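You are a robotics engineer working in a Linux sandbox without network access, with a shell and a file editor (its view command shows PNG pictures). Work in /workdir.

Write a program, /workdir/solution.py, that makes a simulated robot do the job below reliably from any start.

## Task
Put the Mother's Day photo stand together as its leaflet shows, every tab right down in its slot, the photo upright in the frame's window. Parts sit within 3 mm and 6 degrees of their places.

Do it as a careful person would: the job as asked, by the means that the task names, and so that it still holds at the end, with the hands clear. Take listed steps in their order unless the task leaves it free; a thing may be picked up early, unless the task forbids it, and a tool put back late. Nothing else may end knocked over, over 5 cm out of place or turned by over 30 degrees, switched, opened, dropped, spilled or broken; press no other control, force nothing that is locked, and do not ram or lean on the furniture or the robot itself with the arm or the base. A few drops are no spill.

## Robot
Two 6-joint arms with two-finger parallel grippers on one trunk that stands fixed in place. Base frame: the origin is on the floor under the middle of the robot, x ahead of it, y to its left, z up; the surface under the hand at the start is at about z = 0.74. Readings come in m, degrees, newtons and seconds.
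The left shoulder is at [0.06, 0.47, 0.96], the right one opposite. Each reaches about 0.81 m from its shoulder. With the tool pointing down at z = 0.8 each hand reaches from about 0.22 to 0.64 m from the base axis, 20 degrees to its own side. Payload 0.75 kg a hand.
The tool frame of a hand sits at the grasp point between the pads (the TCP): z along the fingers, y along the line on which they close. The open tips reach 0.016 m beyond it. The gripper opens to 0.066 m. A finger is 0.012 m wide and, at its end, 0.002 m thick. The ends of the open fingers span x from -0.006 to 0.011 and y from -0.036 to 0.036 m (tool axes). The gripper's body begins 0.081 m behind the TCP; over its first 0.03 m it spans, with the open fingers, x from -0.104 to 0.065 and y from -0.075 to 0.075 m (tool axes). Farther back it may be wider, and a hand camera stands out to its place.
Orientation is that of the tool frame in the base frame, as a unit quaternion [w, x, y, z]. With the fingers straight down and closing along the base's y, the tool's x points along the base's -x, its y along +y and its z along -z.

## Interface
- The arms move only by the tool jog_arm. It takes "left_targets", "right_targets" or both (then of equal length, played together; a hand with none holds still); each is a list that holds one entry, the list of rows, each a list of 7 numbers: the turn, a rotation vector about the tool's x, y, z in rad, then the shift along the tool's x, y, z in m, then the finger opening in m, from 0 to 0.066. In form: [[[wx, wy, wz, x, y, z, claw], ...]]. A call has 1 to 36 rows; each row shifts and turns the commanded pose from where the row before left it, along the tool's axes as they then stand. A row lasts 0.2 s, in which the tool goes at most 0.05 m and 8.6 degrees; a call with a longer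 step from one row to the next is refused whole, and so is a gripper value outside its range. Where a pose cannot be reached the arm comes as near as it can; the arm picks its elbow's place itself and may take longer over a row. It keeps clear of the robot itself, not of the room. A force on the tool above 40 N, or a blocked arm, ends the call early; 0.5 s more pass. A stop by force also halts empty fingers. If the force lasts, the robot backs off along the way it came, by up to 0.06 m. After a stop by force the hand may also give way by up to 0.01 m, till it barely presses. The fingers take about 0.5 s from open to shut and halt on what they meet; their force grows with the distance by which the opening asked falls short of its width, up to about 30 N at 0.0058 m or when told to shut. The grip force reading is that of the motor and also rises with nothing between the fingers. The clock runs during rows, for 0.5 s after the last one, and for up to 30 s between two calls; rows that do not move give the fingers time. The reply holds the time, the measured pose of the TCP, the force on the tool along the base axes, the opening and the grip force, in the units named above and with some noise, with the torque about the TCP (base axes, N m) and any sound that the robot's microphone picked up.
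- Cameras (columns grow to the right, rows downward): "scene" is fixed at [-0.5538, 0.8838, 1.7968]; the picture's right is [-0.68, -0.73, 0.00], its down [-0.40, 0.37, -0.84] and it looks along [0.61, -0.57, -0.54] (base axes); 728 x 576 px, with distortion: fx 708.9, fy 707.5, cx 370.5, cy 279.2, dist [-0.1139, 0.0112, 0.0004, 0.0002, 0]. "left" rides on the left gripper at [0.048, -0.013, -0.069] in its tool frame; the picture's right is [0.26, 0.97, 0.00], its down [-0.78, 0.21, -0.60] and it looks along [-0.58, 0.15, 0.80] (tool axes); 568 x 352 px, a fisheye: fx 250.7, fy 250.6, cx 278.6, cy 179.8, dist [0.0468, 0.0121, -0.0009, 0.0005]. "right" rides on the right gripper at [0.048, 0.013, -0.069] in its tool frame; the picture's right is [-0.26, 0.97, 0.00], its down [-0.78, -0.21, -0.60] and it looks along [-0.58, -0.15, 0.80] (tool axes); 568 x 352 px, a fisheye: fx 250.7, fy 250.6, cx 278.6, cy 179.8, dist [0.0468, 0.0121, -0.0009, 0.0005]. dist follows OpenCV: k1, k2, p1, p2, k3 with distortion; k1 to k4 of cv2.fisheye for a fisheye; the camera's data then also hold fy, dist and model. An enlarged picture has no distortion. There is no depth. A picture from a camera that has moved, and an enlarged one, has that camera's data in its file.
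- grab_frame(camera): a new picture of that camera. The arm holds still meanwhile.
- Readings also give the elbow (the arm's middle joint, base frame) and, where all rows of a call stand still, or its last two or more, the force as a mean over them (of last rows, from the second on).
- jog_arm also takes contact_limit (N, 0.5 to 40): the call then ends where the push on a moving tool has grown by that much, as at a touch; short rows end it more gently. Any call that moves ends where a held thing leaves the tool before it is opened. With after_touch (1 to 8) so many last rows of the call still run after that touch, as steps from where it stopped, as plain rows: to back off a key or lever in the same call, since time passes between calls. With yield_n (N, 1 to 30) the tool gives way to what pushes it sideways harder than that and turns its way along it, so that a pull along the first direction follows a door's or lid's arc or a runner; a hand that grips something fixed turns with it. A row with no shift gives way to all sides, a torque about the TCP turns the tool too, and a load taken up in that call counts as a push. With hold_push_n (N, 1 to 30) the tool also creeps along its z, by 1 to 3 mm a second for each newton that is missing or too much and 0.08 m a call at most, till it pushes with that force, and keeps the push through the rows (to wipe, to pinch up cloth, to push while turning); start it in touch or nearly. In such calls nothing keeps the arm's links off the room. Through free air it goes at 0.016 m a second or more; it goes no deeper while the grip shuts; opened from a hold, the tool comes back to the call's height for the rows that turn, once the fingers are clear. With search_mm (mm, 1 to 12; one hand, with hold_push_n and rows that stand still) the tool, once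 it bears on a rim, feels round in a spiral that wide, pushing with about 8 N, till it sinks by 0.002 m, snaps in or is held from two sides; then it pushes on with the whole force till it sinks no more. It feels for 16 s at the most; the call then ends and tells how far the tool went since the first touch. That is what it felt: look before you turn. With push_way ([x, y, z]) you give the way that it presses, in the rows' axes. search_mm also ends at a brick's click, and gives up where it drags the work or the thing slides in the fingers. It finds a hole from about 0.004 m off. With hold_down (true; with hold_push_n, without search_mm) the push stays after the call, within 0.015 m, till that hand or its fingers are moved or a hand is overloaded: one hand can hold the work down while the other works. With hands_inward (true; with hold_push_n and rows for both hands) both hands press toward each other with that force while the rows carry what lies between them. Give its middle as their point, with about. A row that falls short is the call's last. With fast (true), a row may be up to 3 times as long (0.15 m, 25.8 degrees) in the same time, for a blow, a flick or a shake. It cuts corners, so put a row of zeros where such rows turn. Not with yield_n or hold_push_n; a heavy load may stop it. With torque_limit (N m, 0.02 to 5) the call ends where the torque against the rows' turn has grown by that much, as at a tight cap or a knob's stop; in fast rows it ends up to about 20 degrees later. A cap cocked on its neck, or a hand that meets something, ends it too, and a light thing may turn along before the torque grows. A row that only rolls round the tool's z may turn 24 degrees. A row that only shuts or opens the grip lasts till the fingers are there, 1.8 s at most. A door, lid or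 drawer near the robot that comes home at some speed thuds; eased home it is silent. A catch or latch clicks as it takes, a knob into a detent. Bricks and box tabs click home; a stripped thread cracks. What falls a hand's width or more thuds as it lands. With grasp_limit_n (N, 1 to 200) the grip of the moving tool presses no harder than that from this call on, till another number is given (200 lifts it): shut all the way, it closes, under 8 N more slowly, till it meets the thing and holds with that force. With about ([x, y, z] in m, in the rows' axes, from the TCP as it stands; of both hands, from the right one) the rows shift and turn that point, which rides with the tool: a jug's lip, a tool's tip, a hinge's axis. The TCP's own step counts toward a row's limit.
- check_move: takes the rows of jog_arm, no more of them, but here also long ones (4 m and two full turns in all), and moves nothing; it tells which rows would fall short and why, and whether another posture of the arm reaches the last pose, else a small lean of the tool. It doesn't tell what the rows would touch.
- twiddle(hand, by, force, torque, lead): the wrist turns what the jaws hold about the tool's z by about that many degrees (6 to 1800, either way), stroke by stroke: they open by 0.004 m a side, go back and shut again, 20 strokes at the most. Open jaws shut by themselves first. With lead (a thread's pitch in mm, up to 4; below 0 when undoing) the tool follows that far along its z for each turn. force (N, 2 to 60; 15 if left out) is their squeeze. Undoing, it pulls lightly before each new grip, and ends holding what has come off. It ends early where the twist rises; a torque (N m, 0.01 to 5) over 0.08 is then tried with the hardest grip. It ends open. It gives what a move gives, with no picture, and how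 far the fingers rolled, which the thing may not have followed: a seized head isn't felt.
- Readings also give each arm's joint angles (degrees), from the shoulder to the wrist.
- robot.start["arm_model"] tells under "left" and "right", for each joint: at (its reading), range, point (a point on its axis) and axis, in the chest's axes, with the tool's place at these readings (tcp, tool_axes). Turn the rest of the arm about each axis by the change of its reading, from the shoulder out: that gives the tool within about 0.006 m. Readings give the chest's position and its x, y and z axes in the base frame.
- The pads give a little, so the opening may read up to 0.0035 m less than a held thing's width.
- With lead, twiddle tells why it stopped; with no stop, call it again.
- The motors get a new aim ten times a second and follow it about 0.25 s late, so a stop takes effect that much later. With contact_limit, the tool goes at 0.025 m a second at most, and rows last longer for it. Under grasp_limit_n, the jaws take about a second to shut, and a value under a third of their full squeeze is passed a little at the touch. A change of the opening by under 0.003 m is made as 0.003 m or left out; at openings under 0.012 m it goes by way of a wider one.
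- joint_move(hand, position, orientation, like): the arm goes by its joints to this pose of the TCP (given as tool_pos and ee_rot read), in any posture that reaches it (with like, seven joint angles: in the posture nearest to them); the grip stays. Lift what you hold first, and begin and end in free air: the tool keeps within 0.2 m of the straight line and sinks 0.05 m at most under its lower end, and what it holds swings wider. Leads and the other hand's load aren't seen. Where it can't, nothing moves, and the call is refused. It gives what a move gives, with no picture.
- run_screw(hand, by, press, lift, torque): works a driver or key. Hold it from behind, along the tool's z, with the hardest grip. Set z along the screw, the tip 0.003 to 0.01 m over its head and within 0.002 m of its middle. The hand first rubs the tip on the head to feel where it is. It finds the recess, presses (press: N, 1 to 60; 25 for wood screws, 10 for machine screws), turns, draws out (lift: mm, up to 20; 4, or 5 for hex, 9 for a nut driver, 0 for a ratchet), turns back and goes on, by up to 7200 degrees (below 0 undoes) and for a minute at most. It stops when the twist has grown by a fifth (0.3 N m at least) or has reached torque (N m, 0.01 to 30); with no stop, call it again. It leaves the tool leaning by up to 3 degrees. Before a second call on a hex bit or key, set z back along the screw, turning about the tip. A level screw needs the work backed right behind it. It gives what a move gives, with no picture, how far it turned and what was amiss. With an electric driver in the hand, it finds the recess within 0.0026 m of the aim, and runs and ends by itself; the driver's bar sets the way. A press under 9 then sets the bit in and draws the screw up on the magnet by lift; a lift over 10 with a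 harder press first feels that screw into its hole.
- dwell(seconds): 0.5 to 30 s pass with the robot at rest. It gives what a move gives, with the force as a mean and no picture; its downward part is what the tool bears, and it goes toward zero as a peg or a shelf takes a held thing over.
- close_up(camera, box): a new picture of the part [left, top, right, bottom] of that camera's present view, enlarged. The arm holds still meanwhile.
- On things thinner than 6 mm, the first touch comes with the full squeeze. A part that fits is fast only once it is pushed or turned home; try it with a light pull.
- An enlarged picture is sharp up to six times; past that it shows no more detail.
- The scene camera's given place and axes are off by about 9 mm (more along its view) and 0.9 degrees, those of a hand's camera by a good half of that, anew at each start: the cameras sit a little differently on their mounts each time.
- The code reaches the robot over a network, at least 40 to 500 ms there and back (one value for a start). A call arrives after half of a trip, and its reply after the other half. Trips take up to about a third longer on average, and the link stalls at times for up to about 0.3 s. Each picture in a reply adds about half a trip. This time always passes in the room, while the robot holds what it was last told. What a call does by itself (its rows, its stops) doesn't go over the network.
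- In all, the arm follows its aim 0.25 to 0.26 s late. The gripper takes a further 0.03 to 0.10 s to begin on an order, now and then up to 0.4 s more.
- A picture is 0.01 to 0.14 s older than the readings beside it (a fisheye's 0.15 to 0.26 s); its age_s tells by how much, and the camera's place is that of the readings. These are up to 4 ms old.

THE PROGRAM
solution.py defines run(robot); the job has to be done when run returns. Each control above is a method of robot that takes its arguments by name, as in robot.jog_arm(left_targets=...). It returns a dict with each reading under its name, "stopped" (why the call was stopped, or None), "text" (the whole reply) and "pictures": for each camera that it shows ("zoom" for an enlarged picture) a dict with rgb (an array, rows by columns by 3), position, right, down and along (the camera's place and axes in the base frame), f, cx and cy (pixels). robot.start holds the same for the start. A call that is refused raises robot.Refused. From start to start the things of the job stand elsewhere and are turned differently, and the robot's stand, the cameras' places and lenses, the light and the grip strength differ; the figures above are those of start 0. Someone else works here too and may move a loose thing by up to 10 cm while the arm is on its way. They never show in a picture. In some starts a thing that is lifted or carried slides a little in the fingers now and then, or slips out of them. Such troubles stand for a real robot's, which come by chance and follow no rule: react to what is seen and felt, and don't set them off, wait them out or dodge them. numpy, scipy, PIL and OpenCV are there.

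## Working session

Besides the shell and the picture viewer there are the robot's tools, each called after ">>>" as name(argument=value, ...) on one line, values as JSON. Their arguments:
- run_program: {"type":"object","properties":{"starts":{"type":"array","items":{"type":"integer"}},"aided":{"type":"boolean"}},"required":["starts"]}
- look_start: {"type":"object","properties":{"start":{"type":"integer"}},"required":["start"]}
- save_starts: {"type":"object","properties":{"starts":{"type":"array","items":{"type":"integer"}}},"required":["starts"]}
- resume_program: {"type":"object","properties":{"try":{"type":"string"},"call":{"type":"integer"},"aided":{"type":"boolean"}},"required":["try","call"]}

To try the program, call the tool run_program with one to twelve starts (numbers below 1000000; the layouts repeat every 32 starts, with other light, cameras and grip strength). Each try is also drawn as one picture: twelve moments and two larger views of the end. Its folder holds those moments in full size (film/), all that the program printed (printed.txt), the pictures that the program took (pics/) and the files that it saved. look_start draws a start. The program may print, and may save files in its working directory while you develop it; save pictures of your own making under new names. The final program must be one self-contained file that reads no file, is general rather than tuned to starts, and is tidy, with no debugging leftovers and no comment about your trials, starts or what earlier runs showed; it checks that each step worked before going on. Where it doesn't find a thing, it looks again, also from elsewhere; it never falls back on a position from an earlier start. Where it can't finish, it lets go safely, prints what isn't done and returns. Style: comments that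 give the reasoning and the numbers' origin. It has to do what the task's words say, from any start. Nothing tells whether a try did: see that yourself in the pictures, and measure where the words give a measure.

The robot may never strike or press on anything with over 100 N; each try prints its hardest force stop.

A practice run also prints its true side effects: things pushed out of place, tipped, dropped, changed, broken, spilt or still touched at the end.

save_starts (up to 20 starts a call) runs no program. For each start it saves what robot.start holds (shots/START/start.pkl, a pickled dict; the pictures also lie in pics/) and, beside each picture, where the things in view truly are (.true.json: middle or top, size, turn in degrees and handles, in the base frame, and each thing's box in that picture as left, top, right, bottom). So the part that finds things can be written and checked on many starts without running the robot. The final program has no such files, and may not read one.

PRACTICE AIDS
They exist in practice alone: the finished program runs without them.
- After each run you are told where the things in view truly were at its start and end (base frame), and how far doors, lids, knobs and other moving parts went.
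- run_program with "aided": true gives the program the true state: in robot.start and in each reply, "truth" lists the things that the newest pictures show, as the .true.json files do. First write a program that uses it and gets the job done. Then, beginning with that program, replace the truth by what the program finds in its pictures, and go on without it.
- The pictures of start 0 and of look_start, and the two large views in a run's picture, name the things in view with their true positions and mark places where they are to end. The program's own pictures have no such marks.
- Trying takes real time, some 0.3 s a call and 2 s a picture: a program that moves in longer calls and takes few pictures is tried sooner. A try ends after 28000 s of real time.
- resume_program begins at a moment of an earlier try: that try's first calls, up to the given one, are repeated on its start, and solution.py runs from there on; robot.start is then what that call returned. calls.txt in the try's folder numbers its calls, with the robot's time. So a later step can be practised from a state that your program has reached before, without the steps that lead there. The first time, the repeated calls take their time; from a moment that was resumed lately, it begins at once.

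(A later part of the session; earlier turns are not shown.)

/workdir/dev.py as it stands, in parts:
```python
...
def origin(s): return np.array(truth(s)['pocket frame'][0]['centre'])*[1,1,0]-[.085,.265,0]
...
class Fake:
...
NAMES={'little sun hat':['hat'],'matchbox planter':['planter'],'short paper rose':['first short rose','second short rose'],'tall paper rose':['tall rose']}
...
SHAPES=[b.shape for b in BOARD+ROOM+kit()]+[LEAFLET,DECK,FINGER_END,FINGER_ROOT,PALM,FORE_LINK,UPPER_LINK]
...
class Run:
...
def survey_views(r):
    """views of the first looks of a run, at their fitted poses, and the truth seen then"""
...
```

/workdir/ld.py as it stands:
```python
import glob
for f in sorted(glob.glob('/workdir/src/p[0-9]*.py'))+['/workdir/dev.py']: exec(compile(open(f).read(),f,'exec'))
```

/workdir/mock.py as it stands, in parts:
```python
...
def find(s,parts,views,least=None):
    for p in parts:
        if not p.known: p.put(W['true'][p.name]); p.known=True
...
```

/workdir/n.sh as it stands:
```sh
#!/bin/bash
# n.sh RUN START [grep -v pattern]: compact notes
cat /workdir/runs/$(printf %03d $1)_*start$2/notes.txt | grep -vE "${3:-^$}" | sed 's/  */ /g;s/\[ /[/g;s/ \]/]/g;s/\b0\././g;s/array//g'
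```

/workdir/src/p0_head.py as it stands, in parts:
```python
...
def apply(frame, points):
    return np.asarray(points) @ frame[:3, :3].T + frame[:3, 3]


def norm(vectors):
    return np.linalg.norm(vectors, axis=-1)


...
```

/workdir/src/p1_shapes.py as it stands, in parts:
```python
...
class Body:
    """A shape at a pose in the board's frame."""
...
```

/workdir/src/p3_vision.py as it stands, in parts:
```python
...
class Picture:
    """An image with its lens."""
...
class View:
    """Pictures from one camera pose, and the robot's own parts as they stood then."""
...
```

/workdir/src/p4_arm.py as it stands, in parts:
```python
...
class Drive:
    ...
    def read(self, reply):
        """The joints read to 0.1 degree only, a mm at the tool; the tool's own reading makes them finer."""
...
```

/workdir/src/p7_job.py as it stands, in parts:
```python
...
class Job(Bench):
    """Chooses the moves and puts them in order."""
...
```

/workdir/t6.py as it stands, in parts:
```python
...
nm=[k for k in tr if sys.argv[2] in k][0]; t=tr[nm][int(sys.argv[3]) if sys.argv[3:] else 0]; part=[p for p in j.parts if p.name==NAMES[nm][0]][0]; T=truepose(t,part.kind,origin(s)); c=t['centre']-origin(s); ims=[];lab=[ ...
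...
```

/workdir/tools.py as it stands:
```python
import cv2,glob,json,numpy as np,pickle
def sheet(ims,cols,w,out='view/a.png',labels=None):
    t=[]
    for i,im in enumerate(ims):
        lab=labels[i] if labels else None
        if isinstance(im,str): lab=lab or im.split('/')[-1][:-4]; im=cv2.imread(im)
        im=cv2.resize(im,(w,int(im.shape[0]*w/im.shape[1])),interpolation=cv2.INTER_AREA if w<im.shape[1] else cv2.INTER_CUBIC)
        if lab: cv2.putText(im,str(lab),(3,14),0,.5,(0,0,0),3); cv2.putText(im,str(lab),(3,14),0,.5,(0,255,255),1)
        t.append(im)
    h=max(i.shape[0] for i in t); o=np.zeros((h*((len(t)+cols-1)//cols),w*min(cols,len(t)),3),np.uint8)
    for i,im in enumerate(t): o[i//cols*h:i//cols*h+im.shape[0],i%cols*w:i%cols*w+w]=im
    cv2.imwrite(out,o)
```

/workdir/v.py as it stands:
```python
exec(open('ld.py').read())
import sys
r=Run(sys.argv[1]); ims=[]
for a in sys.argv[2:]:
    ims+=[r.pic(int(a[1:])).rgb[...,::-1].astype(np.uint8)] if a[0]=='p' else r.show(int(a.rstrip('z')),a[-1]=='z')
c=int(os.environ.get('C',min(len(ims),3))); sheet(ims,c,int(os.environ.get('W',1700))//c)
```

>>> run_program(starts=[36,34,71], aided=true)

```text
start 36: the program ran to its end; ended at 1104 s after 601 calls; force stops 0; side effects: none; picture: runs/034_start36/film.png
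truly, at the start (base frame, m): pocket frame middle [0.587, 0.259, 0.831], turned -90.0 degrees; mounted photo middle [0.504, 0.259, 0.81], turned -90.0 degrees; heart crest middle [0.417, 0.259, 0.779], turned -90.0 degrees; sloping strut middle [0.571, -0.341, 0.799], turned -90.0 degrees; navy dress form middle [0.587, -0.241, 0.84], turned -90.0 degrees; little sun hat middle [0.497, 0.174, 0.757], turned 157.0 degrees; letter m middle [0.497, -0.206, 0.772], turned -90.0 degrees; letter o middle [0.497, -0.336, 0.773], turned -90.0 degrees; letter m middle [0.497, -0.271, 0.772], turned -90.0 degrees; matchbox planter middle [0.299, 0.084, 0.763], turned -38.0 degrees; short paper rose middle [0.608, -0.047, 0.758], turned -149.0 degrees; short paper rose middle [0.624, -0.104, 0.753], turned 96.0 degrees; tall paper rose middle [0.544, -0.206, 0.755], turned -15.0 degrees; photo stand project board middle [0.462, -0.006, 0.753], turned -90.0 degrees; slotted base middle [0.502, -0.006, 0.759], turned -90.0 degrees; photo stand leaflet middle [0.778, -0.003, 0.873], turned -82.0 degrees
truly, at the end (base frame, m): pocket frame middle [0.587, 0.259, 0.831], turned -90.0 degrees; mounted photo middle [0.505, 0.259, 0.81], turned -90.0 degrees; heart crest middle [0.417, 0.259, 0.779], turned -90.0 degrees; sloping strut middle [0.572, -0.341, 0.799], turned -90.0 degrees; navy dress form middle [0.587, -0.241, 0.84], turned -90.0 degrees; little sun hat middle [0.497, 0.174, 0.757], turned 157.0 degrees; letter m middle [0.497, -0.205, 0.772], turned -90.0 degrees; letter o middle [0.497, -0.336, 0.773], turned -90.0 degrees; letter m middle [0.497, -0.271, 0.772], turned -90.0 degrees; matchbox planter middle [0.299, 0.084, 0.763], turned -38.0 degrees; short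 paper rose middle [0.58, 0.002, 0.758], turned -149.0 degrees; short paper rose middle [0.625, -0.104, 0.751], turned 99.0 degrees; tall paper rose middle [0.544, -0.205, 0.756], turned -15.0 degrees; cardboard base middle [0.573, 0.493, 0.745], turned 105.0 degrees
{'staged': [(np.float64(3.9), '(right hand): the held thing left the tool; the commanded pose is now the measured on'), (np.float64(-3.3), '(right hand): the held thing left the tool; the commanded pose is now the measured on')], 'one': [(np.float64(-3.7), '(right hand): the held thing left the tool; the commanded pose is now the measured on'), (np.float64(3.4), '(right hand): the held thing left the tool; the commanded pose is now the measured on'), (np.float64(4.3), '(right hand): the held thing left the tool; the commanded pose is now the measured on'), (np.float64(4.2), '(right hand): the held thing left the tool; the commanded pose is now the measured on'), (np.float64(2.9), '(right hand): the held thing left the tool; the commanded pose is now the measured on'), (np.float64(-2.2), '(right hand): the held thing left the tool; the commanded pose is now the measured on')]}
Not in place: strut, frame, photo, heart crest, dress form, hat, letter O, left letter M, right letter M, planter, first short rose, second short rose, tall rose.
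601 calls 1818 s, cpu 52

start 34: the program ran to its end; ended at 997 s after 599 calls; force stops 0; side effects: none; picture: runs/034_start34/film.png
truly, at the start (base frame, m): pocket frame middle [0.587, 0.259, 0.831], turned -90.0 degrees; mounted photo middle [0.504, 0.259, 0.81], turned -90.0 degrees; heart crest middle [0.417, 0.259, 0.779], turned -90.0 degrees; sloping strut middle [0.571, -0.341, 0.799], turned -90.0 degrees; navy dress form middle [0.587, -0.241, 0.84], turned -90.0 degrees; little sun hat middle [0.398, -0.17, 0.757], turned 166.0 degrees; letter m middle [0.497, -0.206, 0.772], turned -90.0 degrees; letter o middle [0.497, -0.336, 0.773], turned -90.0 degrees; letter m middle [0.497, -0.271, 0.772], turned -90.0 degrees; matchbox planter middle [0.364, 0.192, 0.763], turned -125.0 degrees; short paper rose middle [0.277, -0.035, 0.749], turned 4.0 degrees; short paper rose middle [0.582, -0.374, 0.758], turned -82.0 degrees; tall paper rose middle [0.395, -0.071, 0.755], turned 171.0 degrees; photo stand project board middle [0.462, -0.006, 0.753], turned -90.0 degrees; slotted base middle [0.502, -0.006, 0.759], turned -90.0 degrees
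truly, at the end (base frame, m): pocket frame middle [0.587, 0.259, 0.831], turned -90.0 degrees; mounted photo middle [0.506, 0.259, 0.81], turned -90.0 degrees; heart crest middle [0.417, 0.259, 0.779], turned -90.0 degrees; sloping strut middle [0.572, -0.341, 0.799], turned -90.0 degrees; navy dress form middle [0.588, -0.241, 0.84], turned -90.0 degrees; little sun hat middle [0.399, -0.17, 0.757], turned 166.0 degrees; letter m middle [0.498, -0.205, 0.772], turned -90.0 degrees; letter o middle [0.498, -0.336, 0.773], turned -90.0 degrees; letter m middle [0.498, -0.271, 0.772], turned -90.0 degrees; matchbox planter middle [0.365, 0.192, 0.763], turned -125.0 degrees; short paper rose middle [0.277, -0.035, 0.749], turned 4.0 degrees; short paper rose middle [0.534, -0.381, 0.758], turned -82.0 degrees; tall paper rose middle [0.396, -0.072, 0.756], turned 171.0 degrees; cardboard base middle [0.635, 0.486, 0.745], turned 73.0 degrees
{'staged': [(np.float64(3.3), '(right hand): the held thing left the tool; the commanded pose is now the measured on'), (np.float64(3.5), '(right hand): the held thing left the tool; the commanded pose is now the measured on'), (np.float64(-5.1), '(right hand): the held thing left the tool; the commanded pose is now the measured on')], 'one': [(np.float64(3.7), '(right hand): the held thing left the tool; the commanded pose is now the measured on'), (np.float64(4.1), '(right hand): the held thing left the tool; the commanded pose is now the measured on'), (np.float64(3.1), '(right hand): the held thing left the tool; the commanded pose is now the measured on'), (np.float64(4.5), '(right hand): the held thing left the tool; the commanded pose is now the measured on'), (np.float64(4.1), '(right hand): the held thing left the tool; the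 commanded pose is now the measured on')]}
Not in place: strut, frame, photo, heart crest, dress form, hat, letter O, left letter M, right letter M, planter, first short rose, second short rose, tall rose.
599 calls 1593 s, cpu 55

start 71: the program ran to its end; ended at 1093 s after 588 calls; force stops 1, the hardest at 40 N; side effects: none; picture: runs/034_start71/film.png
truly, at the start (base frame, m): pocket frame middle [0.537, 0.209, 0.831], turned -90.0 degrees; mounted photo middle [0.454, 0.209, 0.81], turned -90.0 degrees; heart crest middle [0.367, 0.209, 0.779], turned -90.0 degrees; sloping strut middle [0.521, -0.391, 0.799], turned -90.0 degrees; navy dress form middle [0.537, -0.291, 0.84], turned -90.0 degrees; little sun hat middle [0.335, -0.196, 0.757], turned -158.0 degrees; letter m middle [0.447, -0.256, 0.772], turned -90.0 degrees; letter o middle [0.447, -0.386, 0.773], turned -90.0 degrees; letter m middle [0.447, -0.321, 0.772], turned -90.0 degrees; matchbox planter middle [0.289, -0.118, 0.763], turned 47.0 degrees; short paper rose middle [0.337, -0.43, 0.758], turned -89.0 degrees; short paper rose middle [0.312, -0.287, 0.758], turned 121.0 degrees; tall paper rose middle [0.319, -0.34, 0.755], turned -31.0 degrees; slotted base middle [0.452, -0.056, 0.759], turned -90.0 degrees; photo stand project board middle [0.412, -0.056, 0.753], turned -90.0 degrees; photo stand leaflet middle [0.731, -0.103, 0.873], turned -99.0 degrees
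truly, at the end (base frame, m): pocket frame middle [0.537, 0.209, 0.831], turned -90.0 degrees; mounted photo middle [0.455, 0.209, 0.81], turned -90.0 degrees; heart crest middle [0.367, 0.209, 0.779], turned -90.0 degrees; sloping strut middle [0.522, -0.391, 0.799], turned -90.0 degrees; navy dress form middle [0.537, -0.291, 0.84], turned -90.0 degrees; little sun hat middle [0.335, -0.196, 0.757], turned -158.0 degrees; letter m middle [0.448, -0.255, 0.772], turned -90.0 degrees; letter o middle [0.447, -0.386, 0.773], turned -90.0 degrees; letter m middle [0.447, -0.321, 0.772], turned -90.0 degrees; matchbox planter middle [0.289, -0.118, 0.763], turned 47.0 degrees; short paper rose middle [0.281, -0.432, 0.758], turned -89.0 degrees; short paper rose middle [0.324, -0.279, 0.758], turned 120.0 degrees; tall paper rose middle [0.32, -0.339, 0.756], turned -31.0 degrees; cardboard base middle [0.606, 0.465, 0.745], turned 90.0 degrees
{'one': [(np.float64(-1.6), '(right hand): the held thing left the tool; the commanded pose is now the measured on'), (np.float64(2.9), '(right hand): the held thing left the tool; the commanded pose is now the measured on'), (np.float64(4.5), '(right hand): the held thing left the tool; the commanded pose is now the measured on'), (np.float64(-3.6), '(right hand): the held thing left the tool; the commanded pose is now the measured on'), (np.float64(4.2), '(right hand): the held thing left the tool; the commanded pose is now the measured on'), (np.float64(3.4), '(right hand): the held thing left the tool; the commanded pose is now the measured on'), (np.float64(-4.3), '(right hand): the held thing left the tool; the commanded pose is now the measured on'), (np.float64(3.1), '(right hand): the held thing left the tool; the commanded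 pose is now the measured on'), (np.float64(-4.3), '(right hand): the held thing left the tool; the commanded pose is now the measured on'), (np.float64(3.0), '(right hand): the held thing left the tool; the commanded pose is now the measured on'), (np.float64(3.6), '(right hand): the held thing left the tool; the commanded pose is now the measured on'), (np.float64(-4.5), '(right hand): the held thing left the tool; the commanded pose is now the measured on')], 'staged': [(np.float64(-3.0), '(right hand): the held thing left the tool; the commanded pose is now the measured on'), (np.float64(-5.3), '(right hand): the force on the tool passed its limit at 40 N (the readings are from a'), (np.float64(-3.5), '(right hand): the held thing left the tool; the commanded pose is now the measured on')]}
Not in place: strut, frame, photo, heart crest, dress form, hat, letter O, left letter M, right letter M, planter, first short rose, second short rose, tall rose.
588 calls 1776 s, cpu 56
```

```bash
cd /workdir && cat res.py; ./n.sh 34 71 'fit' | grep -B3 -A2 "force on" | cut -c1-150; sed -n 625,634p runs/033_start36/calls.txt | cut -c1-200
```

```text
exec(open('ld.py').read())
import sys
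for d in sorted(glob.glob(f'runs/{int(sys.argv[1]):03d}_*')):
    log,fits,moves=pickle.load(open(d+'/log.pkl','rb')); n=0
    for m in moves:
        e=(m['q']-m['path'][-1])/DEG
        if np.abs(e).max()>2.5:
            w=[joint_frames(q)[3][:3,3] for q in m['path']]; n+=1
            if n<4: print(d[5:],m['call'],m['side'],e.round(1),'goal',(m['path'][-1]/DEG).round(),'minrad',round(min(norm(x[:2]) for x in w),3),'min j5',round(m['path'][:,4].min()/DEG))
    odd={l[:40]:(i+1,l[:200]) for i,x in enumerate(log) for l in x[2]['text'].split('\n') if x[0]=='jog_arm' and not l.startswith(('left','right','chest','t:','stop'))}
    print(d[5:],n,'bad of',len(moves),list(odd.values())[:4])
[400] staged 1.58 31.10 20.20 [-3.8 -1.8 1.4]
[403] fast -2.99 31.20 20.70 [-4.2 -2. 1.6]
[406] one -4.33 STOP the right arm stopped: stopped in row 1 (right hand): the held thing left the tool; the commanded pose is now the measured one
[409] staged -5.27 STOP the right arm stopped: stopped in row 1 (right hand): the force on the tool passed its limit at 40 N (the readings are from af
[412] fast -2.26 30.90 20.80 [-1.1 -1.4 1.1]
[416] one .80 30.90 20.90 [-2.5 -1.2 .3]
625 1801.6 s jog_arm
626 1801.8 s grab_frame
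627 1803.7 s jog_arm
628 1805.2 s jog_arm
629 1806.9 s jog_arm
630 1808.0 s jog_arm
631 1809.6 s jog_arm
632 1811.5 s jog_arm
633 1814.8 s jog_arm
634 1817.7 s jog_arm
```

```bash
cd /workdir && ./n.sh 33 36 'fit' | grep -E "sighting box" | cut -c1-150 | awk '{print}' | head -70
```

```text
[54] sighting box [-22.26 31.64 779.4] 7 .05 695 .62
[54] sighting box [-20.85 31.39 773.55] 7 .06 633 .72
[54] sighting box [28.35 91.7 766.44] 7 .11 367 .85
[54] sighting box [30.24 88.68 766.84] 7 .13 405 .84
[54] sighting box [6.9 101.78 765.25] 7 .07 404 .77
[54] sighting box [15.9 97.68 769.15] 7 .11 493 .82
[54] sighting box [-26.57 40.94 790.1] 7 .10 647 .75
[54] sighting box [-21.43 48.87 803.35] 7 .10 597 .77
[54] sighting box [30.42 87.95 767.17] 7 .12 429 .82
[54] sighting box [30.64 87.28 766.2] 7 .15 384 .81
[54] sighting box [-12.8 84.22 772.88] 7 .11 531 .70
[54] sighting box [-2.68 102.06 768.82] 7 .14 441 .63
[111] sighting box [6.9 1.79 772.23] 7 .08 442 1.13
[111] sighting box [-13.54 3.14 770.81] 7 .05 466 1.18
[111] sighting box [-15.29 73. 791.19] 7 .04 674 .79
[111] sighting box [-26.8 78.61 781.97] 7 .11 614 .83
[111] sighting box [-8.43 -6.39 771.62] 7 .06 357 1.14
[111] sighting box [-36.87 70.75 783.88] 7 .22 556 1.13
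[111] sighting box [1.23 1.67 774.99] 7 .05 514 1.27
[111] sighting box [1.29 11.32 779.69] 7 .06 599 1.27
[111] sighting box [-14.81 72.45 791.82] 7 .05 684 .80
[111] sighting box [-24.97 81.6 785.36] 7 .11 546 .84
[111] sighting box [.2 3.72 774.3] 7 .04 465 1.28
[111] sighting box [2.79 3.12 772.42] 7 .03 401 1.25
[735] sighting box [-17.94 -43.02 769.19] 7 .09 341 .62
[735] sighting box [-16.05 -40.26 766.64] 7 .08 333 .72
[735] sighting box [-34.45 -48.8 771.11] 7 .39 442 .31
[735] sighting box [-34.59 -44.17 771.68] 7 .33 547 .33
[735] sighting box [86.61 329.85 765.96] 7 .22 349 .21
[735] sighting box [81.05 341.53 767.53] 7 .30 318 .31
[735] sighting box [84.71 328.49 767.32] 7 .24 310 .20
[735] sighting box [79.19 341.16 767.9] 7 .31 320 .29
[735] sighting box [111.85 492.25 750.92] 7 .23 353 .23
[735] sighting box [112.92 493.17 751.4] 7 .19 371 .35
[735] sighting box [2.21 -92.56 767.62] 7 .41 484 .42
[735] sighting box [1.6 -89.86 765.55] 7 .43 363 .43
[794] sighting box [12.21 -104.43 771.12] 7 .08 506 .07
[794] sighting box [2.59 -95.72 776.8] 7 .13 487 .18
[794] sighting box [80.8 357.15 754.53] 7 .14 192 .05
[794] sighting box [80.43 363.37 752.83] 7 .19 177 .17
[794] sighting box [8.78 336.76 759.58] 7 .11 380 -.15
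[794] sighting box [-11.15 319.22 763.04] 7 .15 364 -.24
[794] sighting box [7.55 352.89 759.13] 7 .13 349 -.33
[794] sighting box [.79 344.99 759.27] 7 .10 420 .10
[794] sighting box [-28.76 -41.62 778.52] 7 .05 366 -.28
[794] sighting box [-25.49 -40.11 778.63] 7 .04 407 -.21
[794] sighting box [87.6 355.14 757.26] 7 .09 254 .40
[794] sighting box [81. 353.18 755.2] 7 .20 188 .39
[854] sighting box [-22.71 -40.41 774.63] 7 .10 620 .81
[854] sighting box [-30.11 -34.07 771.24] 7 .14 499 .89
[854] sighting box [-39.06 -40.86 780.91] 7 .18 740 .72
[854] sighting box [-36.62 -33.56 774.62] 7 .12 517 .73
[854] sighting box [-6.57 -95.88 784.53] 7 .16 559 -.03
[854] sighting box [-5.93 -91.08 780.07] 7 .08 490 .18
[854] sighting box [-36.06 -42.25 777.39] 7 .11 685 .67
[854] sighting box [-34.2 -39.76 769.61] 7 .07 510 .69
[854] sighting box [-22.77 -42.37 772.79] 7 .07 554 .70
[854] sighting box [-8.44 -52.72 770.95] 7 .18 540 .59
[854] sighting box [-84.09 326.5 785.89] 6 .14 311 .26
[854] sighting box [-98.86 326.66 789.51] 6 .13 278 .34
[916] sighting box [-23.01 -37.78 772.13] 7 .12 538 .53
[916] sighting box [-20.36 -37.18 771.89] 7 .06 520 .67
[916] sighting box [-69.6 359.5 764.73] 7 .08 475 .76
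[916] sighting box [-65.81 353.64 764.65] 7 .11 412 .72
[916] sighting box [-202.95 89.85 762.64] 7 .88 843 1.51
[916] sighting box [-202.96 89.85 762.64] 7 .87 843 1.51
[916] sighting box [-69.18 359.7 765.21] 7 .08 474 .76
[916] sighting box [-79.38 356.48 770.87] 7 .05 363 .76
[916] sighting box [-21.65 -39.06 769.67] 7 .13 451 .63
[916] sighting box [-32.65 -29.67 764.62] 7 .35 341 .52
```

```bash
cd /workdir && sed -n '1,/^class Fit/p' src/p3_vision.py; sed -n 1,60p runs/033_start36/calls.txt | grep grab | awk '{printf $1" "}'; cat dev.py | head -70
```

```text
# ---------------------------------------------------------------- vision

def tone(rgb, floor=10):
    """Brightness and two hue ratios as logarithms, so that exposure and colour cast only add to them. The floor
    keeps the grain of dark pixels from swinging them."""
    red, green, blue = np.moveaxis(np.log(np.asarray(rgb, np.float32) + floor), -1, 0)
    return np.stack([(red + green + blue) / 3, red - green, blue - green], -1)


TONES = tone(list(COLOURS.values()))


def mismatch(tones, paint):
    """How unlike the paint the tones are, as a sum of squared deviations. Shade changes brightness much
    and hue little."""
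    slack = 0.045 + 0.13 * np.abs(TONES[paint]) + 0.04 * (TONES[paint][..., :1] < 4.3)
    slack[..., 0] = 0.6
    return (((tones - TONES[paint]) / slack) ** 2).sum(-1)


class Picture:
    """An image with its lens."""

    def __init__(self, data):
        self.rgb = np.asarray(data['rgb'], np.float32)
        self.focal = np.array([data['f'], data.get('fy', data['f'])])
        self.centre = np.array([data['cx'], data['cy']])
        self.size = np.array(self.rgb.shape[1::-1])
        self.model = data.get('model')
        self.tint = np.zeros(3, np.float32)
        # The lens as a table from the angle off the axis to the radius in the image.
        self.angles = np.linspace(0, 1.5 if self.model != 'radial' else 0.9, 3000)
        self.radii = self.angles if self.model == 'fisheye' else np.tan(self.angles)
        if self.model:
            terms = data['dist'][:4 if self.model == 'fisheye' else 2]
            self.radii = self.radii * np.polyval([*terms[::-1], 1], self.radii ** 2)

    def project(self, points):
        off = norm(points[..., :2]) + 1e-12
        radius = np.interp(np.arctan2(off, points[..., 2]), self.angles, self.radii, right=50)
        return points[..., :2] * (radius / off)[..., None] * self.focal + self.centre

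    def rays(self, pixels):
        flat = (pixels - self.centre) / self.focal
        angle = np.interp(norm(flat), self.radii, self.angles)[..., None]
        return np.concatenate([unit(flat) * np.sin(angle), np.cos(angle)], -1)

    def shows(self, pixels, border=3):
        inside = ((pixels > border) & (pixels < self.size - 1 - border)).all(-1)
        if self.model == 'fisheye':  # black outside a circle of about 280 px
            inside &= norm(pixels - self.centre) < 278 - border
        return inside

    def box_round(self, points):
        """The square for a close-up of the points, or None if they don't show. A sixth of the width is the
        smallest that still adds detail."""
        pixels = self.project(points)
        pixels = pixels[self.shows(pixels)]
        if not len(pixels):
            return None
        half = np.clip(np.ptp(pixels, axis=0).max() / 2 + 8, self.size[0] / 12, 110)
        middle = ((pixels.min(0) + pixels.max(0)) / 2).clip(half, self.size - half)
        return [int(value) for value in (*(middle - half), *(middle + half))]

    def sample(self, pixels):
        return cv2.remap(self.rgb, pixels.astype(np.float32), None, cv2.INTER_CUBIC,
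                         borderMode=cv2.BORDER_REPLICATE).clip(0, 255)

    def grid(self, step):
        return np.stack(np.meshgrid(*[np.arange(step // 2, n, step) for n in self.size]), -1).astype(float)


class View:
    """Pictures from one camera pose, and the robot's own parts as they stood then."""

    def __init__(self, pictures, at, robot_parts=()):
        self.pictures, self.pose, self.robot_parts = pictures, at, list(robot_parts)

    def moved(self, by):
        return View(self.pictures, by @ self.pose,
                    [Body(body.name, body.shape, by @ body.pose) for body in self.robot_parts])

    def cast(self, picture, pixels, bodies):
        return cast(list(bodies) + self.robot_parts, self.pose[:3, 3],
                    picture.rays(pixels.reshape(-1, 2)) @ self.pose[:3, :3].T)

    def balance(self, bodies):
        """Takes each picture's exposure and colour cast from the large, known surfaces."""
        for picture in self.pictures:
            pixels = picture.grid(16)
            paint = self.cast(picture, pixels, bodies)[1]
            known = np.isin(paint, [PAINT['mat'], PAINT['table']]) & picture.shows(pixels).ravel()
            if known.sum() > 30:
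                picture.tint = np.median((tone(picture.sample(pixels)).reshape(-1, 3) - TONES[paint])[known], 0)
            else:
                picture.tint = self.pictures[0].tint


class Edges:
    """The edge points of some bodies that a picture should show, and how well the picture matches each of
    them at every offset across its edge."""

    def __init__(self, view, picture, targets, others, reach, spacing):
        self.view, self.picture, self.reach = view, picture, reach
        self.points, self.along, self.owner = self.outline(targets)
        self.keep(picture.shows(self.pixels()), 'points', 'along', 'owner')
        self.start = self.pixels()
        ahead = picture.project(apply(inv(view.pose), self.points + self.along * 1e-4))
        self.across = unit(ahead - self.start)[:, ::-1] * (1, -1)
        self.paints = np.zeros((len(self.points), 2), int)
        self.score = np.zeros((len(self.points), 2 * reach + 1))
        self.offset = self.score.copy()
        if len(self.points):
            self.thin_out(spacing)
            self.keep_visible(list(targets) + [body for body in others if body not in targets])
        if len(self.points):
            self.match()

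    def keep(self, which, *names):
        for name in names or ('points', 'along', 'owner', 'start', 'across', 'paints', 'score', 'offset'):
            setattr(self, name, getattr(self, name)[which])

    def pixels(self, moved=np.eye(4)):
        return self.picture.project(apply(inv(self.view.pose) @ moved, self.points))

    def outline(self, targets):
        """Silhouette edges, and creases that face the camera."""
        points, along, owner = [], [], []
        for index, body in enumerate(targets):
            at, way, one, two = body.shape.marks.transpose(1, 0, 2)
            sight = apply(inv(body.pose), self.view.pose[:3, 3]) - at
            front = (one * sight).sum(1) > 0, (two * sight).sum(1) > 0
            shown = (front[0] != front[1]) | (front[0] & ((one * two).sum(1) < 0.6))
            points.append(apply(body.pose, at[shown]))
            along.append(way[shown] @ body.pose[:3, :3].T)
            owner += [index] * shown.sum()
        return np.vstack(points), np.vstack(along), np.array(owner, int)

    def thin_out(self, spacing):
        """One point for each stretch of an edge; edges that coincide in the picture count once."""
        steep = np.abs(self.across[:, 0]) > 0.707
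        far = norm(self.points - self.view.pose[:3, 3])
        line = (np.cross(self.points, self.along) * np.sign(self.along @ (3.1, 1.7, 1))[:, None] / (0.5 * MM))
        cells = np.c_[np.where(steep, self.start[:, 1], self.start[:, 0]) // spacing, line.round(), steep]
        order = np.argsort(far)
        self.keep(order[np.unique(cells[order], axis=0, return_index=True)[1]])

    def keep_visible(self, bodies):
        """Looks just past each point on both sides: an edge shows where the two sides differ, nothing hides
        the point, and no other edge runs so close that the two blur into one."""
        steps = np.array([-2.5, -0.6, 0.6, 2.5])[:, None, None]
        depth, paint, normal, _ = (found.reshape(4, len(self.points), *found.shape[1:]) for found in
                                   self.view.cast(self.picture, self.start + steps * self.across, bodies))
        far = norm(self.points - self.view.pose[:3, 3])
        slack = 0.7 * MM + 3 * far / self.picture.focal[0]
        bent = (normal[:-1] * normal[1:]).sum(-1) < 0.6
        differ = (paint[1] != paint[2]) | bent[1]
        exposed = (depth[1:3].min(0) > far - 3 * slack) & (np.abs(depth[1:3] - far).min(0) < slack)
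        alone = (paint[0] == paint[1]) & (paint[2] == paint[3])
        self.paints = paint[1:3].T
        self.keep(differ & exposed & alone)

    def profiles(self):
        """The colours along a line across each edge, averaged over a few pixels along the edge."""
        offsets = np.arange(-self.reach - 3, self.reach + 4)
        line = self.start[:, None] + offsets[:, None] * self.across[:, None]
        ahead = self.across[:, None, ::-1] * (1, -1)
        rgb = np.mean([self.picture.sample(line + step * ahead) for step in (-2, -1, 0, 1, 2)], 0)
        return rgb, self.picture.shows(line[:, 3:-3], 2)

    def match(self):
        rgb, shown = self.profiles()
        slope = norm(rgb[:, 3:-1] - rgb[:, 1:-3])
        contrast = norm(rgb[:, 4:-2] - rgb[:, 2:-4]) / (norm(rgb[:, 3:-3]) + 60)
        tones = tone((rgb[:, 1:] + rgb[:, :-1]) / 2) - self.picture.tint
        score = shown * contrast ** 2 / (contrast ** 2 + 0.05 ** 2)
        for side, paint in zip((tones[:, :-5], tones[:, 5:]), self.paints.T[..., None]):
            allowed = np.where(paint == PAINT['gold'], 50, 10)  # gold mirrors what is round it
            score *= np.where(paint > 0, 1 / (1 + (mismatch(side, paint) / allowed) ** 2), 0.8)
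        # Only the slope's peaks count; a parabola places them between the pixels.
        before, here, after = slope[:, :-2], slope[:, 1:-1], slope[:, 2:]
        self.score = score * ((here > before) & (here >= after))
        between = (after - before) / (2 * np.maximum(2 * here - before - after, 1e-9))
        self.offset = np.arange(-self.reach, self.reach + 1) + between.clip(-0.5, 0.5)

    def shifts(self, moved):
        return ((self.pixels(moved) - self.start) * self.across).sum(1)

    def slopes(self, frame, step):
        """How far each point has gone across its edge after a step in the frame, and the derivative of that."""
        moves = [frame @ motion(step + nudge) @ inv(frame) for nudge in np.r_[np.zeros((1, 6)), np.eye(6) * 1e-5]]
        shifts = np.array([self.shifts(moved) for moved in moves])
        return shifts[0], (shifts[1:] - shifts[0]).T / 1e-5


class Fit:
1 2 6 9 11 15 19 22 25 28 33 37 40 42 45 48 51 54 55 56 from tools import *
import time,os
np.set_printoptions(precision=2,suppress=True,linewidth=170)
def loadpic(fn):
    j=json.load(open(fn[:-3]+'json')); j['rgb']=cv2.imread(fn)[...,::-1]; return j
def campose(j): return pose(Rotation.from_matrix(np.c_[j['right'],j['down'],j['along']]).as_matrix(),j['position'])
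def picgroups(run):
    out=[]
    for fn in sorted(glob.glob(run+'/pics/*.png'),key=lambda f:int(f.split('/')[-1].split('_')[0])):
        if 'scene' in fn or '/000_' in fn: continue
        if 'zoom' in fn: out[-1][1].append(loadpic(fn))
        else: out.append((fn.split('_')[-1][:-4],[loadpic(fn)]))
    return out
def draw(view,pic,bodies,others=(),fit=None,s=2):
    im=cv2.resize(pic.rgb[...,::-1].astype(np.uint8),None,fx=s,fy=s,interpolation=cv2.INTER_CUBIC)
    if fit is None:
        e=Edges(view,pic,bodies,others,2,3)
        for p in e.start: cv2.circle(im,tuple(((p+.5)*s*16-8).astype(int).tolist()),10,(255,0,255),-1,cv2.LINE_AA,4)
    else:
      for e in fit.edges:
        if e.picture is pic:
            for p,h in zip(e.start+fit.slopes(e)[0][:,None]*e.across,e.hit): cv2.circle(im,tuple(((p+.5)*s*16-8).astype(int).tolist()),12*s,(255,80,0) if h else (0,0,255),-1,cv2.LINE_AA,4)
    return im
def ortho(view,o,u,v,ur,vr,ppm,grid=10,gain=1):
    a,b=np.meshgrid(np.arange(ur[0]*ppm,ur[1]*ppm)/ppm,np.arange(vr[1]*ppm,vr[0]*ppm,-1)/ppm)
    P=apply(inv(view.pose),(np.array(o)+a[...,None]*np.array(u)+b[...,None]*np.array(v))/1000); out=np.zeros(a.shape+(3,),np.uint8)
    for c in view.pictures:
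        p=c.project(P); m=c.shows(p,1); out[m]=((c.sample(p)[...,::-1]/255)**(1/gain)*255)[m]
    if grid:
        ov=out.copy()
        for g in range(-1000,1000,grid):
            cv2.line(ov,(int((g-ur[0])*ppm),0),(int((g-ur[0])*ppm),9999),(255,0,255),1); cv2.line(ov,(0,int((vr[1]-g)*ppm)),(9999,int((vr[1]-g)*ppm)),(255,0,255),1)
        out=cv2.addWeighted(out,.7,ov,.3,0)
        for g in range(-1000,1000,grid):
            for col,w in (((0,0,0),2),((0,255,255),1)):
                cv2.putText(out,str(g),(int((g-ur[0])*ppm)-8,10),0,.35,col,w); cv2.putText(out,str(g),(0,int((vr[1]-g)*ppm)+4),0,.35,col,w)
    return out
def truth(s):
    out={}
    for f in glob.glob(f'/workdir/shots/{s%32}/pics/*.true.json'):
        for t in json.load(open(f))['things']:
            if t['centre'] not in [u['centre'] for u in out.get(t['name'],[])]: out.setdefault(t['name'],[]).append(t)
    return out
def origin(s): return np.array(truth(s)['pocket frame'][0]['centre'])*[1,1,0]-[.085,.265,0]
def startof(s): return pickle.load(open(f'/workdir/shots/{s}/start.pkl','rb'))
class Fake:
    def __init__(s,n): s.start=startof(n)
def truepose(t,kind,O):
    c=np.array(t['centre'])-O; y=t['yaw']*DEG
    if kind in(SHORT_ROSE,TALL_ROSE): R=rot(Z*(y-np.pi/2))@rot(Y*t['tilt']*DEG)
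    elif kind is PLANTER: R=rot(Z*(y+np.pi/2))@rot(Y*t['tilt']*DEG*(t['tilt']>60))
    else: R=np.eye(3)
    return pose(R,c-R@kind.middle)
def why(pl,place,n=12):
    """list IK-feasible entries at a place with the limiting pair"""
    pl.rc=getattr(pl,'rc',None) if hasattr(pl,'rc') else np.stack([pl.reach_costs(a) for a in pl.arms],-1); c=pl.rc[place]; out=[]
    for i in np.argsort(c.ravel())[:n]:
        t,g,a=np.unravel_index(i,c.shape)
        if not np.isfinite(c[t,g,a]): break
        T=pl.tools[place,t,g]; gr=pl.kind.grips[g]; arm=pl.arms[a]; q=arm.true.joints(T)
        m=min((clearance([b],[o]),b.name,o.name) for b in arm.bodies(q,gr.width+.006) for o in pl.obstacles[place]+[Body('part',pl.kind.shape,pl.places[place]@pl.kind.turns[t])])
        out.append(f"  {arm.side[0]} g{g} w{gr.width*1000:.0f} z{T[:3,2]} x{T[:3,0]} c{c[t,g,a]:.1f} {m[0]*1000:.1f} {m[1]}/{m[2]}")
    print('\n'.join(out))
NAMES={'little sun hat':['hat'],'matchbox planter':['planter'],'short paper rose':['first short rose','second short rose'],'tall paper rose':['tall rose']}
def truekit(s):
    P=kit(); by={p.name:p for p in P}; t=truth(s)
    for n,l in NAMES.items():
        for m,u in zip(l,t[n]): by[m].put(truepose(u,by[m].kind,origin(s)))
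    if s%32==8: by['tall rose'].put(truepose(dict(u,yaw=62),TALL_ROSE,origin(s)))
    for n,T in seen(s).items():
```

```bash
cd /workdir && C=3 W=1700 python3 v.py 33.36 p1 p6 p9 p11 p19 p22 p28 p40 p54; sed -n '70,140p' dev.py; ls -d runs/03*/pics | wc -l; head -30 h14.py | cut -c1-260
```

```text
    for n,T in seen(s).items():
        if n in by: by[n].put(at_rest(by[n].kind,T))
    return P
def seen(s): return pickle.load(open(f'/workdir/seen/{s%32}.pkl','rb')) if os.path.exists(f'/workdir/seen/{s%32}.pkl') else {}
def leaflets(s): return [Body('leaflet',LEAFLET,T) for T in seen(s).get('leaflet',[spot(170,0,740)])]
def paint_tones(v,pic,bodies,step=2):
    px=pic.grid(step); paint=v.cast(pic,px,bodies)[1].reshape(px.shape[:2])*pic.shows(px); T=tone(pic.sample(px)); out={}
    for n,i in PAINT.items():
        m=cv2.erode(np.uint8(paint==i),np.ones((3,3)))>0
        if i and m.sum()>5: out[n]=T[m]
    return out
SHAPES=[b.shape for b in BOARD+ROOM+kit()]+[LEAFLET,DECK,FINGER_END,FINGER_ROOT,PALM,FORE_LINK,UPPER_LINK]
UNITS=np.r_[[DEG]*3,[MM]*3]
class Run:
    def __init__(s,n):
        n,_,st=str(n).partition('.'); s.dir=sorted(glob.glob(f'/workdir/runs/{int(n):03d}_*'+('start'+st if st else '')))[0]; s.log,s.fits,s.moves=pickle.load(open(s.dir+'/log.pkl','rb'))
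    def pic(s,i,tint=None):
        fs=[f for f in sorted(glob.glob(s.dir+'/pics/*.png'),key=lambda f:int(f.split('/')[-1].split('_')[0]))]
        ids=[k+1 for k,l in enumerate(s.log) if l[2]['pictures']]; f=[fs[len(fs)-len(ids)+ids.index(i)]] if i in ids and len(fs)>=len(ids) else []
        if not f: s.odd=getattr(s,'odd',None) or pickle.load(open(s.dir+'/odd.pkl','rb'))
        if not f and i not in s.odd: return None
        d=dict(list(s.log[i-1][2]['pictures'].values())[0]); d['rgb']=cv2.imread(f[0])[...,::-1] if f else cv2.imdecode(s.odd[i],1); p=Picture(d); p.id=i
        if tint is not None: p.tint=tint
        return p
    def args(s,k):
        f=s.fits[k]; B=lambda l:[Body(n,SHAPES[i],T) for n,i,T in l]
        views=[View([p for p in (s.pic(*x) for x in ps) if p],T,B(rp)) for ps,T,rp in f['views']]
        return views,B(f['targets']),B(f['others']),f['frame'],f['prior']
    def fit(s,k): return Fit(*s.args(k),*s.fits[k]['a'],**s.fits[k]['k'])
    def show(s,k,zoom=False):
        f=s.fit(k); print(k,round(f.share,2),f.count,f.step/UNITS)
        return [draw(v,p,None,fit=f) for v in f.views for p in v.pictures if not(zoom and p.model)]
def loadstate(fn,robot=None):
    sh=[robot]+SHAPES+BOARD+ROOM+[p.kind for p in kit()]
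    class U(pickle.Unpickler):
        def persistent_load(s,i): return globals()[i] if isinstance(i,str) else sh[i]
    return U(open(fn,'rb')).load()
def worst(bodies,obst): return sorted((round(clearance([b],[o],.05)*1000,1),b.name,o.name) for b in bodies for o in obst)[:3]
def partortho(r,k,vi,o,u,v,ur,vr,ppm,grid=5,gain=1.5):
    f=r.fit(k); w=f.views[vi].moved(inv(f.moved@f.targets[0].pose)); return ortho(w,o,u,v,ur,vr,ppm,grid,gain)
def survey_views(r):
    """views of the first looks of a run, at their fitted poses, and the truth seen then"""
    out={}
    for f in r.fits:
        if f['targets'][0][0]=='mat' and f['call']>0:
            ps,T,rp=f['views'][0]
            if ps[0][0] not in out and len(out)==18: break
            out[ps[0][0]]=(ps[0],inv(f['frame']@motion(f['step'])@inv(f['frame']))@T,rp,f)
    V=[View([r.pic(*p)],T,[Body(n,SHAPES[i],B) for n,i,B in rp]) for p,T,rp,f in out.values()]
    tr={}
    for i in out:
        for t in r.log[i-1][2].get('truth') or []:
            tr[t['name']]=[u for u in tr.get(t['name'],[]) if norm(np.subtract(t['centre'],u['centre']))>.012]+[t]
    room=[Body(n,SHAPES[i],B) for n,i,B in list(out.values())[-1][3]['others'] if n in('table','wall','deck','leaflet')]
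    return V,tr,room
def truejob(s,upto=0):
    j=Job(Fake(s)); j.place_robot(shift(origin(s))); j.room+=leaflets(s)
    for p,q in zip(j.parts,truekit(s)): p.put(q.pose); p.known=True
    for p in j.parts[1:upto]: p.put(p.home.seat); p.socket=p.home
    for a in j.arms: a.true.cover=a.true.cover*1e-4
    return j
def note(*a): print(*[round(x,2) if isinstance(x,float) else x for x in a])
27
exec(open('ld.py').read())
print([k.heart/MM for k in (SHORT_ROSE,TALL_ROSE,HAT,PLANTER)])
vals=[]; emp=[]
for d in sorted(glob.glob('runs/032_*')):
    r=Run('32.'+d.split('start')[1]); J=loadstate(sorted(glob.glob(d+'/state*.pkl'),key=len)[-1]); tints={p[0]:p[1] for f in r.fits for v in f['views'] for p in v[0]}
    held=[int(l[1:l.index(']')]) for l in open(d+'/notes.txt') if '] holding' in l]
    for c in [i+1 for i,l in enumerate(r.log) if l[0]=='grab_frame' and i>len(r.log)-220]:
        p=r.pic(c); arm=J.arms[r.log[c-1][1]['camera']=='right']
        light,red,blue=(tone(p.sample(p.project(apply(inv(arm.true.lens),FINGERTIP+lattice(range(-5,6),range(-5,6),-4,[0])[:,:3,3]))[None])[0],2)-tints[c]).T
        (vals if c in held else emp).append(np.mean((red > 0.3) & (blue > -0.25)| (red < -0.3) & (blue < -0.3)| (light < np.log(12))))
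print(np.sort(vals)[:10],len(vals),np.mean(np.array(emp)>.4),len(emp))
```

View /workdir/view/a.png

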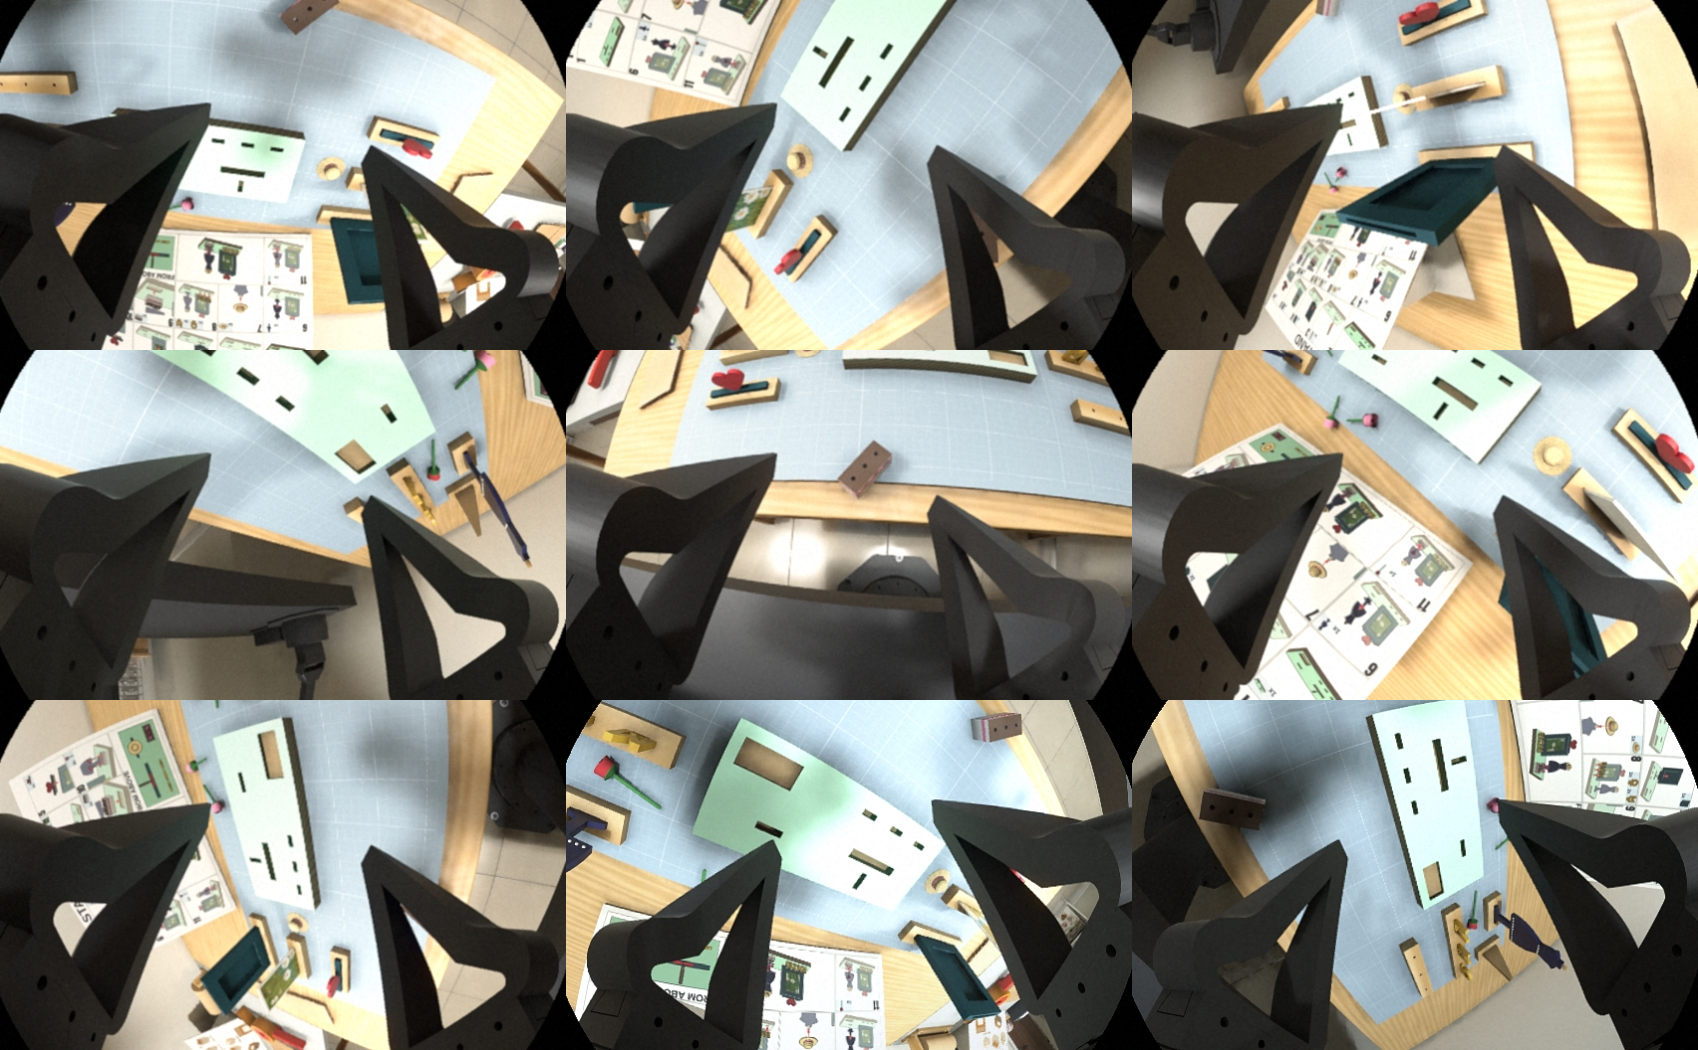

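```bash
cd /workdir && ls -d runs/03*/pics | tr '\n' ' '; grep -l survey_views *.py; cat h12.py | cut -c1-300 | head -20; cat ed.py
```

```text
runs/032_start33/pics runs/032_start38/pics runs/032_start43/pics runs/032_start44/pics runs/032_start46/pics runs/032_start49/pics runs/032_start50/pics runs/032_start51/pics runs/032_start52/pics runs/032_start62/pics runs/032_start63/pics runs/032_start88/pics runs/033_start34/pics runs/033_start35/pics runs/033_start36/pics runs/033_start47/pics runs/033_start48/pics runs/033_start53/pics runs/033_start55/pics runs/033_start60/pics runs/033_start61/pics runs/033_start64/pics runs/033_start71/pics runs/033_start89/pics runs/034_start34/pics runs/034_start36/pics runs/034_start71/pics dev.py
t5.py
t6.py
exec(open('ld.py').read())
import re,sys
rows=[]
for d in sorted(glob.glob(f'runs/{sys.argv[1]}_*')):
    for l in open(d+'/notes.txt'):
        if '] holding' in l: rows.append((float(l.split()[2]),d,int(l[1:l.index(']')])))
rows.sort(); ims=[];lab=[]; last=None
for v,d,c in rows:
    if len(ims)>=8: break
    if any(x[0]==d and abs(x[1]-c)<6 for x in lab): continue
    r=Run(sys.argv[1]+'.'+d.split('start')[1]); p=r.pic(c); J=loadstate(sorted(glob.glob(d+'/state*.pkl'),key=len)[-1]); arm=J.arms[r.log[c-1][1]['camera']=='right']
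    px=p.project(apply(inv(arm.true.lens),FINGERTIP+lattice((-5,5),(-5,5),-4,[0])[:,:3,3])); m=px.mean(0); g=np.stack(np.meshgrid(*[np.linspace(-50,50,400)]*2),-1)+m
    im=np.ascontiguousarray(((p.sample(g)[...,::-1]/255)**.7*255).astype(np.uint8))
    for q in px: cv2.circle(im,tuple(((q-m)*4+200).astype(int).tolist()),3,(255,255,0),-1)
    ims.append(im); lab.append((d,c,v))
sheet(ims,4,400,labels=[f'{d[-2:]} {c} {v}' for d,c,v in lab])
def sub(fn,*pairs):
    fn=fn if '.' in fn else __import__('glob').glob(f'/workdir/src/{fn}*.py')[0]; s=open(fn).read()
    for a,b in zip(pairs[::2],pairs[1::2]):
        if isinstance(a,tuple):
            i=s.index(a[0]); j=s.index(a[1],i+1) if a[1] else len(s); s=s[:i]+b+s[j:]
        else:
            assert a in s,(fn,a); s=s.replace(a,b)
    open(fn,'w').write(s)
```

```bash
cd /workdir && cat t6.py | cut -c1-400; mkdir -p surv; cat > k3.py <<'E'
exec(open('ld.py').read())
# keep the surveys of the runs, since pics/ may vanish
for d in sorted(glob.glob('runs/03[23]_*')):
    n=d[5:8]+'.'+d.split('start')[1]; r=Run(n); V,tr,room=survey_views(r); nm=lambda l:[(b.name,SHAPES.index(b.shape),b.pose) for b in l]
    out=[]
    for v in V:
        p=v.pictures[0]; dd=dict(list(r.log[p.id-1][2]['pictures'].values())[0]); dd['rgb']=p.rgb.astype(np.uint8); out.append((dd,p.tint,v.pose,nm(v.robot_parts)))
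    pickle.dump((out,tr,nm(room)),open(f'surv/{n}.pkl','wb'))
E
OMP_NUM_THREADS=1 python3 k3.py; du -sh surv; df -h . | tail -1
```

```text
exec(open('/workdir/ld.py').read())
import sys
n=sys.argv[1]; r=Run(n); s=int(n.split('.')[1]); V,tr,room=survey_views(r); j=Job(Fake(s%32)); j.room=room
nm=[k for k in tr if sys.argv[2] in k][0]; t=tr[nm][int(sys.argv[3]) if sys.argv[3:] else 0]; part=[p for p in j.parts if p.name==NAMES[nm][0]][0]; T=truepose(t,part.kind,origin(s)); c=t['centre']-origin(s); ims=[];lab=[]
for v in sorted(V,key=lambda v:norm(v.pose[:3,3]-c)):
    p=v.pictures[0]; px=p.project(apply(inv(v.pose),c))
    if p.shows(px):
        e=Evidence(v,p,j.things()); h=50*250/norm(v.pose[:3,3]-c)/1000; g=np.stack(np.meshgrid(*[np.linspace(-h,h,200)]*2),-1)+px
        ims.append(p.sample(g)[...,::-1].astype(np.uint8)); lab.append(f'{e.score(part.shape,T[None])[0]:.2f}')
sheet(ims[:12],6,200,labels=lab); print(t)
249M	surv
/dev/vda        252G  5.8G   76G   8% /
```

```bash
cd /workdir && cat > k4.py <<'E'
exec(open('ld.py').read())
import sys
def note(*a): pass
_s=sightings; got={}
def sightings(kind,*a): got[kind]=_s(kind,*a); return got[kind]
fs=sorted(glob.glob('surv/*.pkl'))[int(sys.argv[1])::2] if len(sys.argv[1])==1 else [f'surv/{a}.pkl' for a in sys.argv[1:]]
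for fn in fs:
    out,tr,room=pickle.load(open(fn,'rb')); s=int(fn.split('.')[1]); B=lambda l:[Body(n,SHAPES[i],T) for n,i,T in l]; V=[]
    for d,tint,T,rp in out: p=Picture(d); p.tint=tint; V.append(View([p],T,B(rp)))
    j=Job(Fake(s%32)); j.room=B(room); j.find([p for p in j.parts if not p.known],V); by={p.name:p for p in j.parts}; line_=fn[5:-4]
    for n,l in NAMES.items():
        kind=by[l[0]].kind; cs=[np.array(t['centre'])-origin(s) for t in tr.get(n,[])]; g=[(m,apply(at,kind.middle)) for m,at in got[kind]]
        line_+=' | '+l[0][:4]
        for c in cs:
            hit=[(i,m) for i,(m,x) in enumerate(g) if norm(x-c)<.006]
            line_+=f' {hit[0][0]//2}:{max(m for i,m in hit):.2f}' if hit else ' MISS'
        f=max([m for m,x in g if all(norm(x-c)>.014 for c in cs)]+[-1]); line_+=f' F{f:.2f}'*(f>.005)
    print(line_,flush=True)
E
export OMP_NUM_THREADS=1; (python3 k4.py 0 > /tmp/a.txt 2>&1 & python3 k4.py 1 > /tmp/b.txt 2>&1; wait); sort /tmp/a.txt /tmp/b.txt
```

```text
                                                                            ~~~~~~~~~~~~^^~~~~~~~
                                                                            ~~~~~~~~~~~~^^~~~~~~~
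    f=max([m for m,x in g if all(norm(x-c)>.014 for c in cs)]+[-1]); line_+=f' F{f:.2f}'*(f>.005)
    f=max([m for m,x in g if all(norm(x-c)>.014 for c in cs)]+[-1]); line_+=f' F{f:.2f}'*(f>.005)
  File "/workdir/k4.py", line 17, in <module>
  File "/workdir/k4.py", line 17, in <module>
Traceback (most recent call last):
Traceback (most recent call last):
TypeError: can't multiply sequence by non-int of type 'numpy.bool'
TypeError: can't multiply sequence by non-int of type 'numpy.bool'
```

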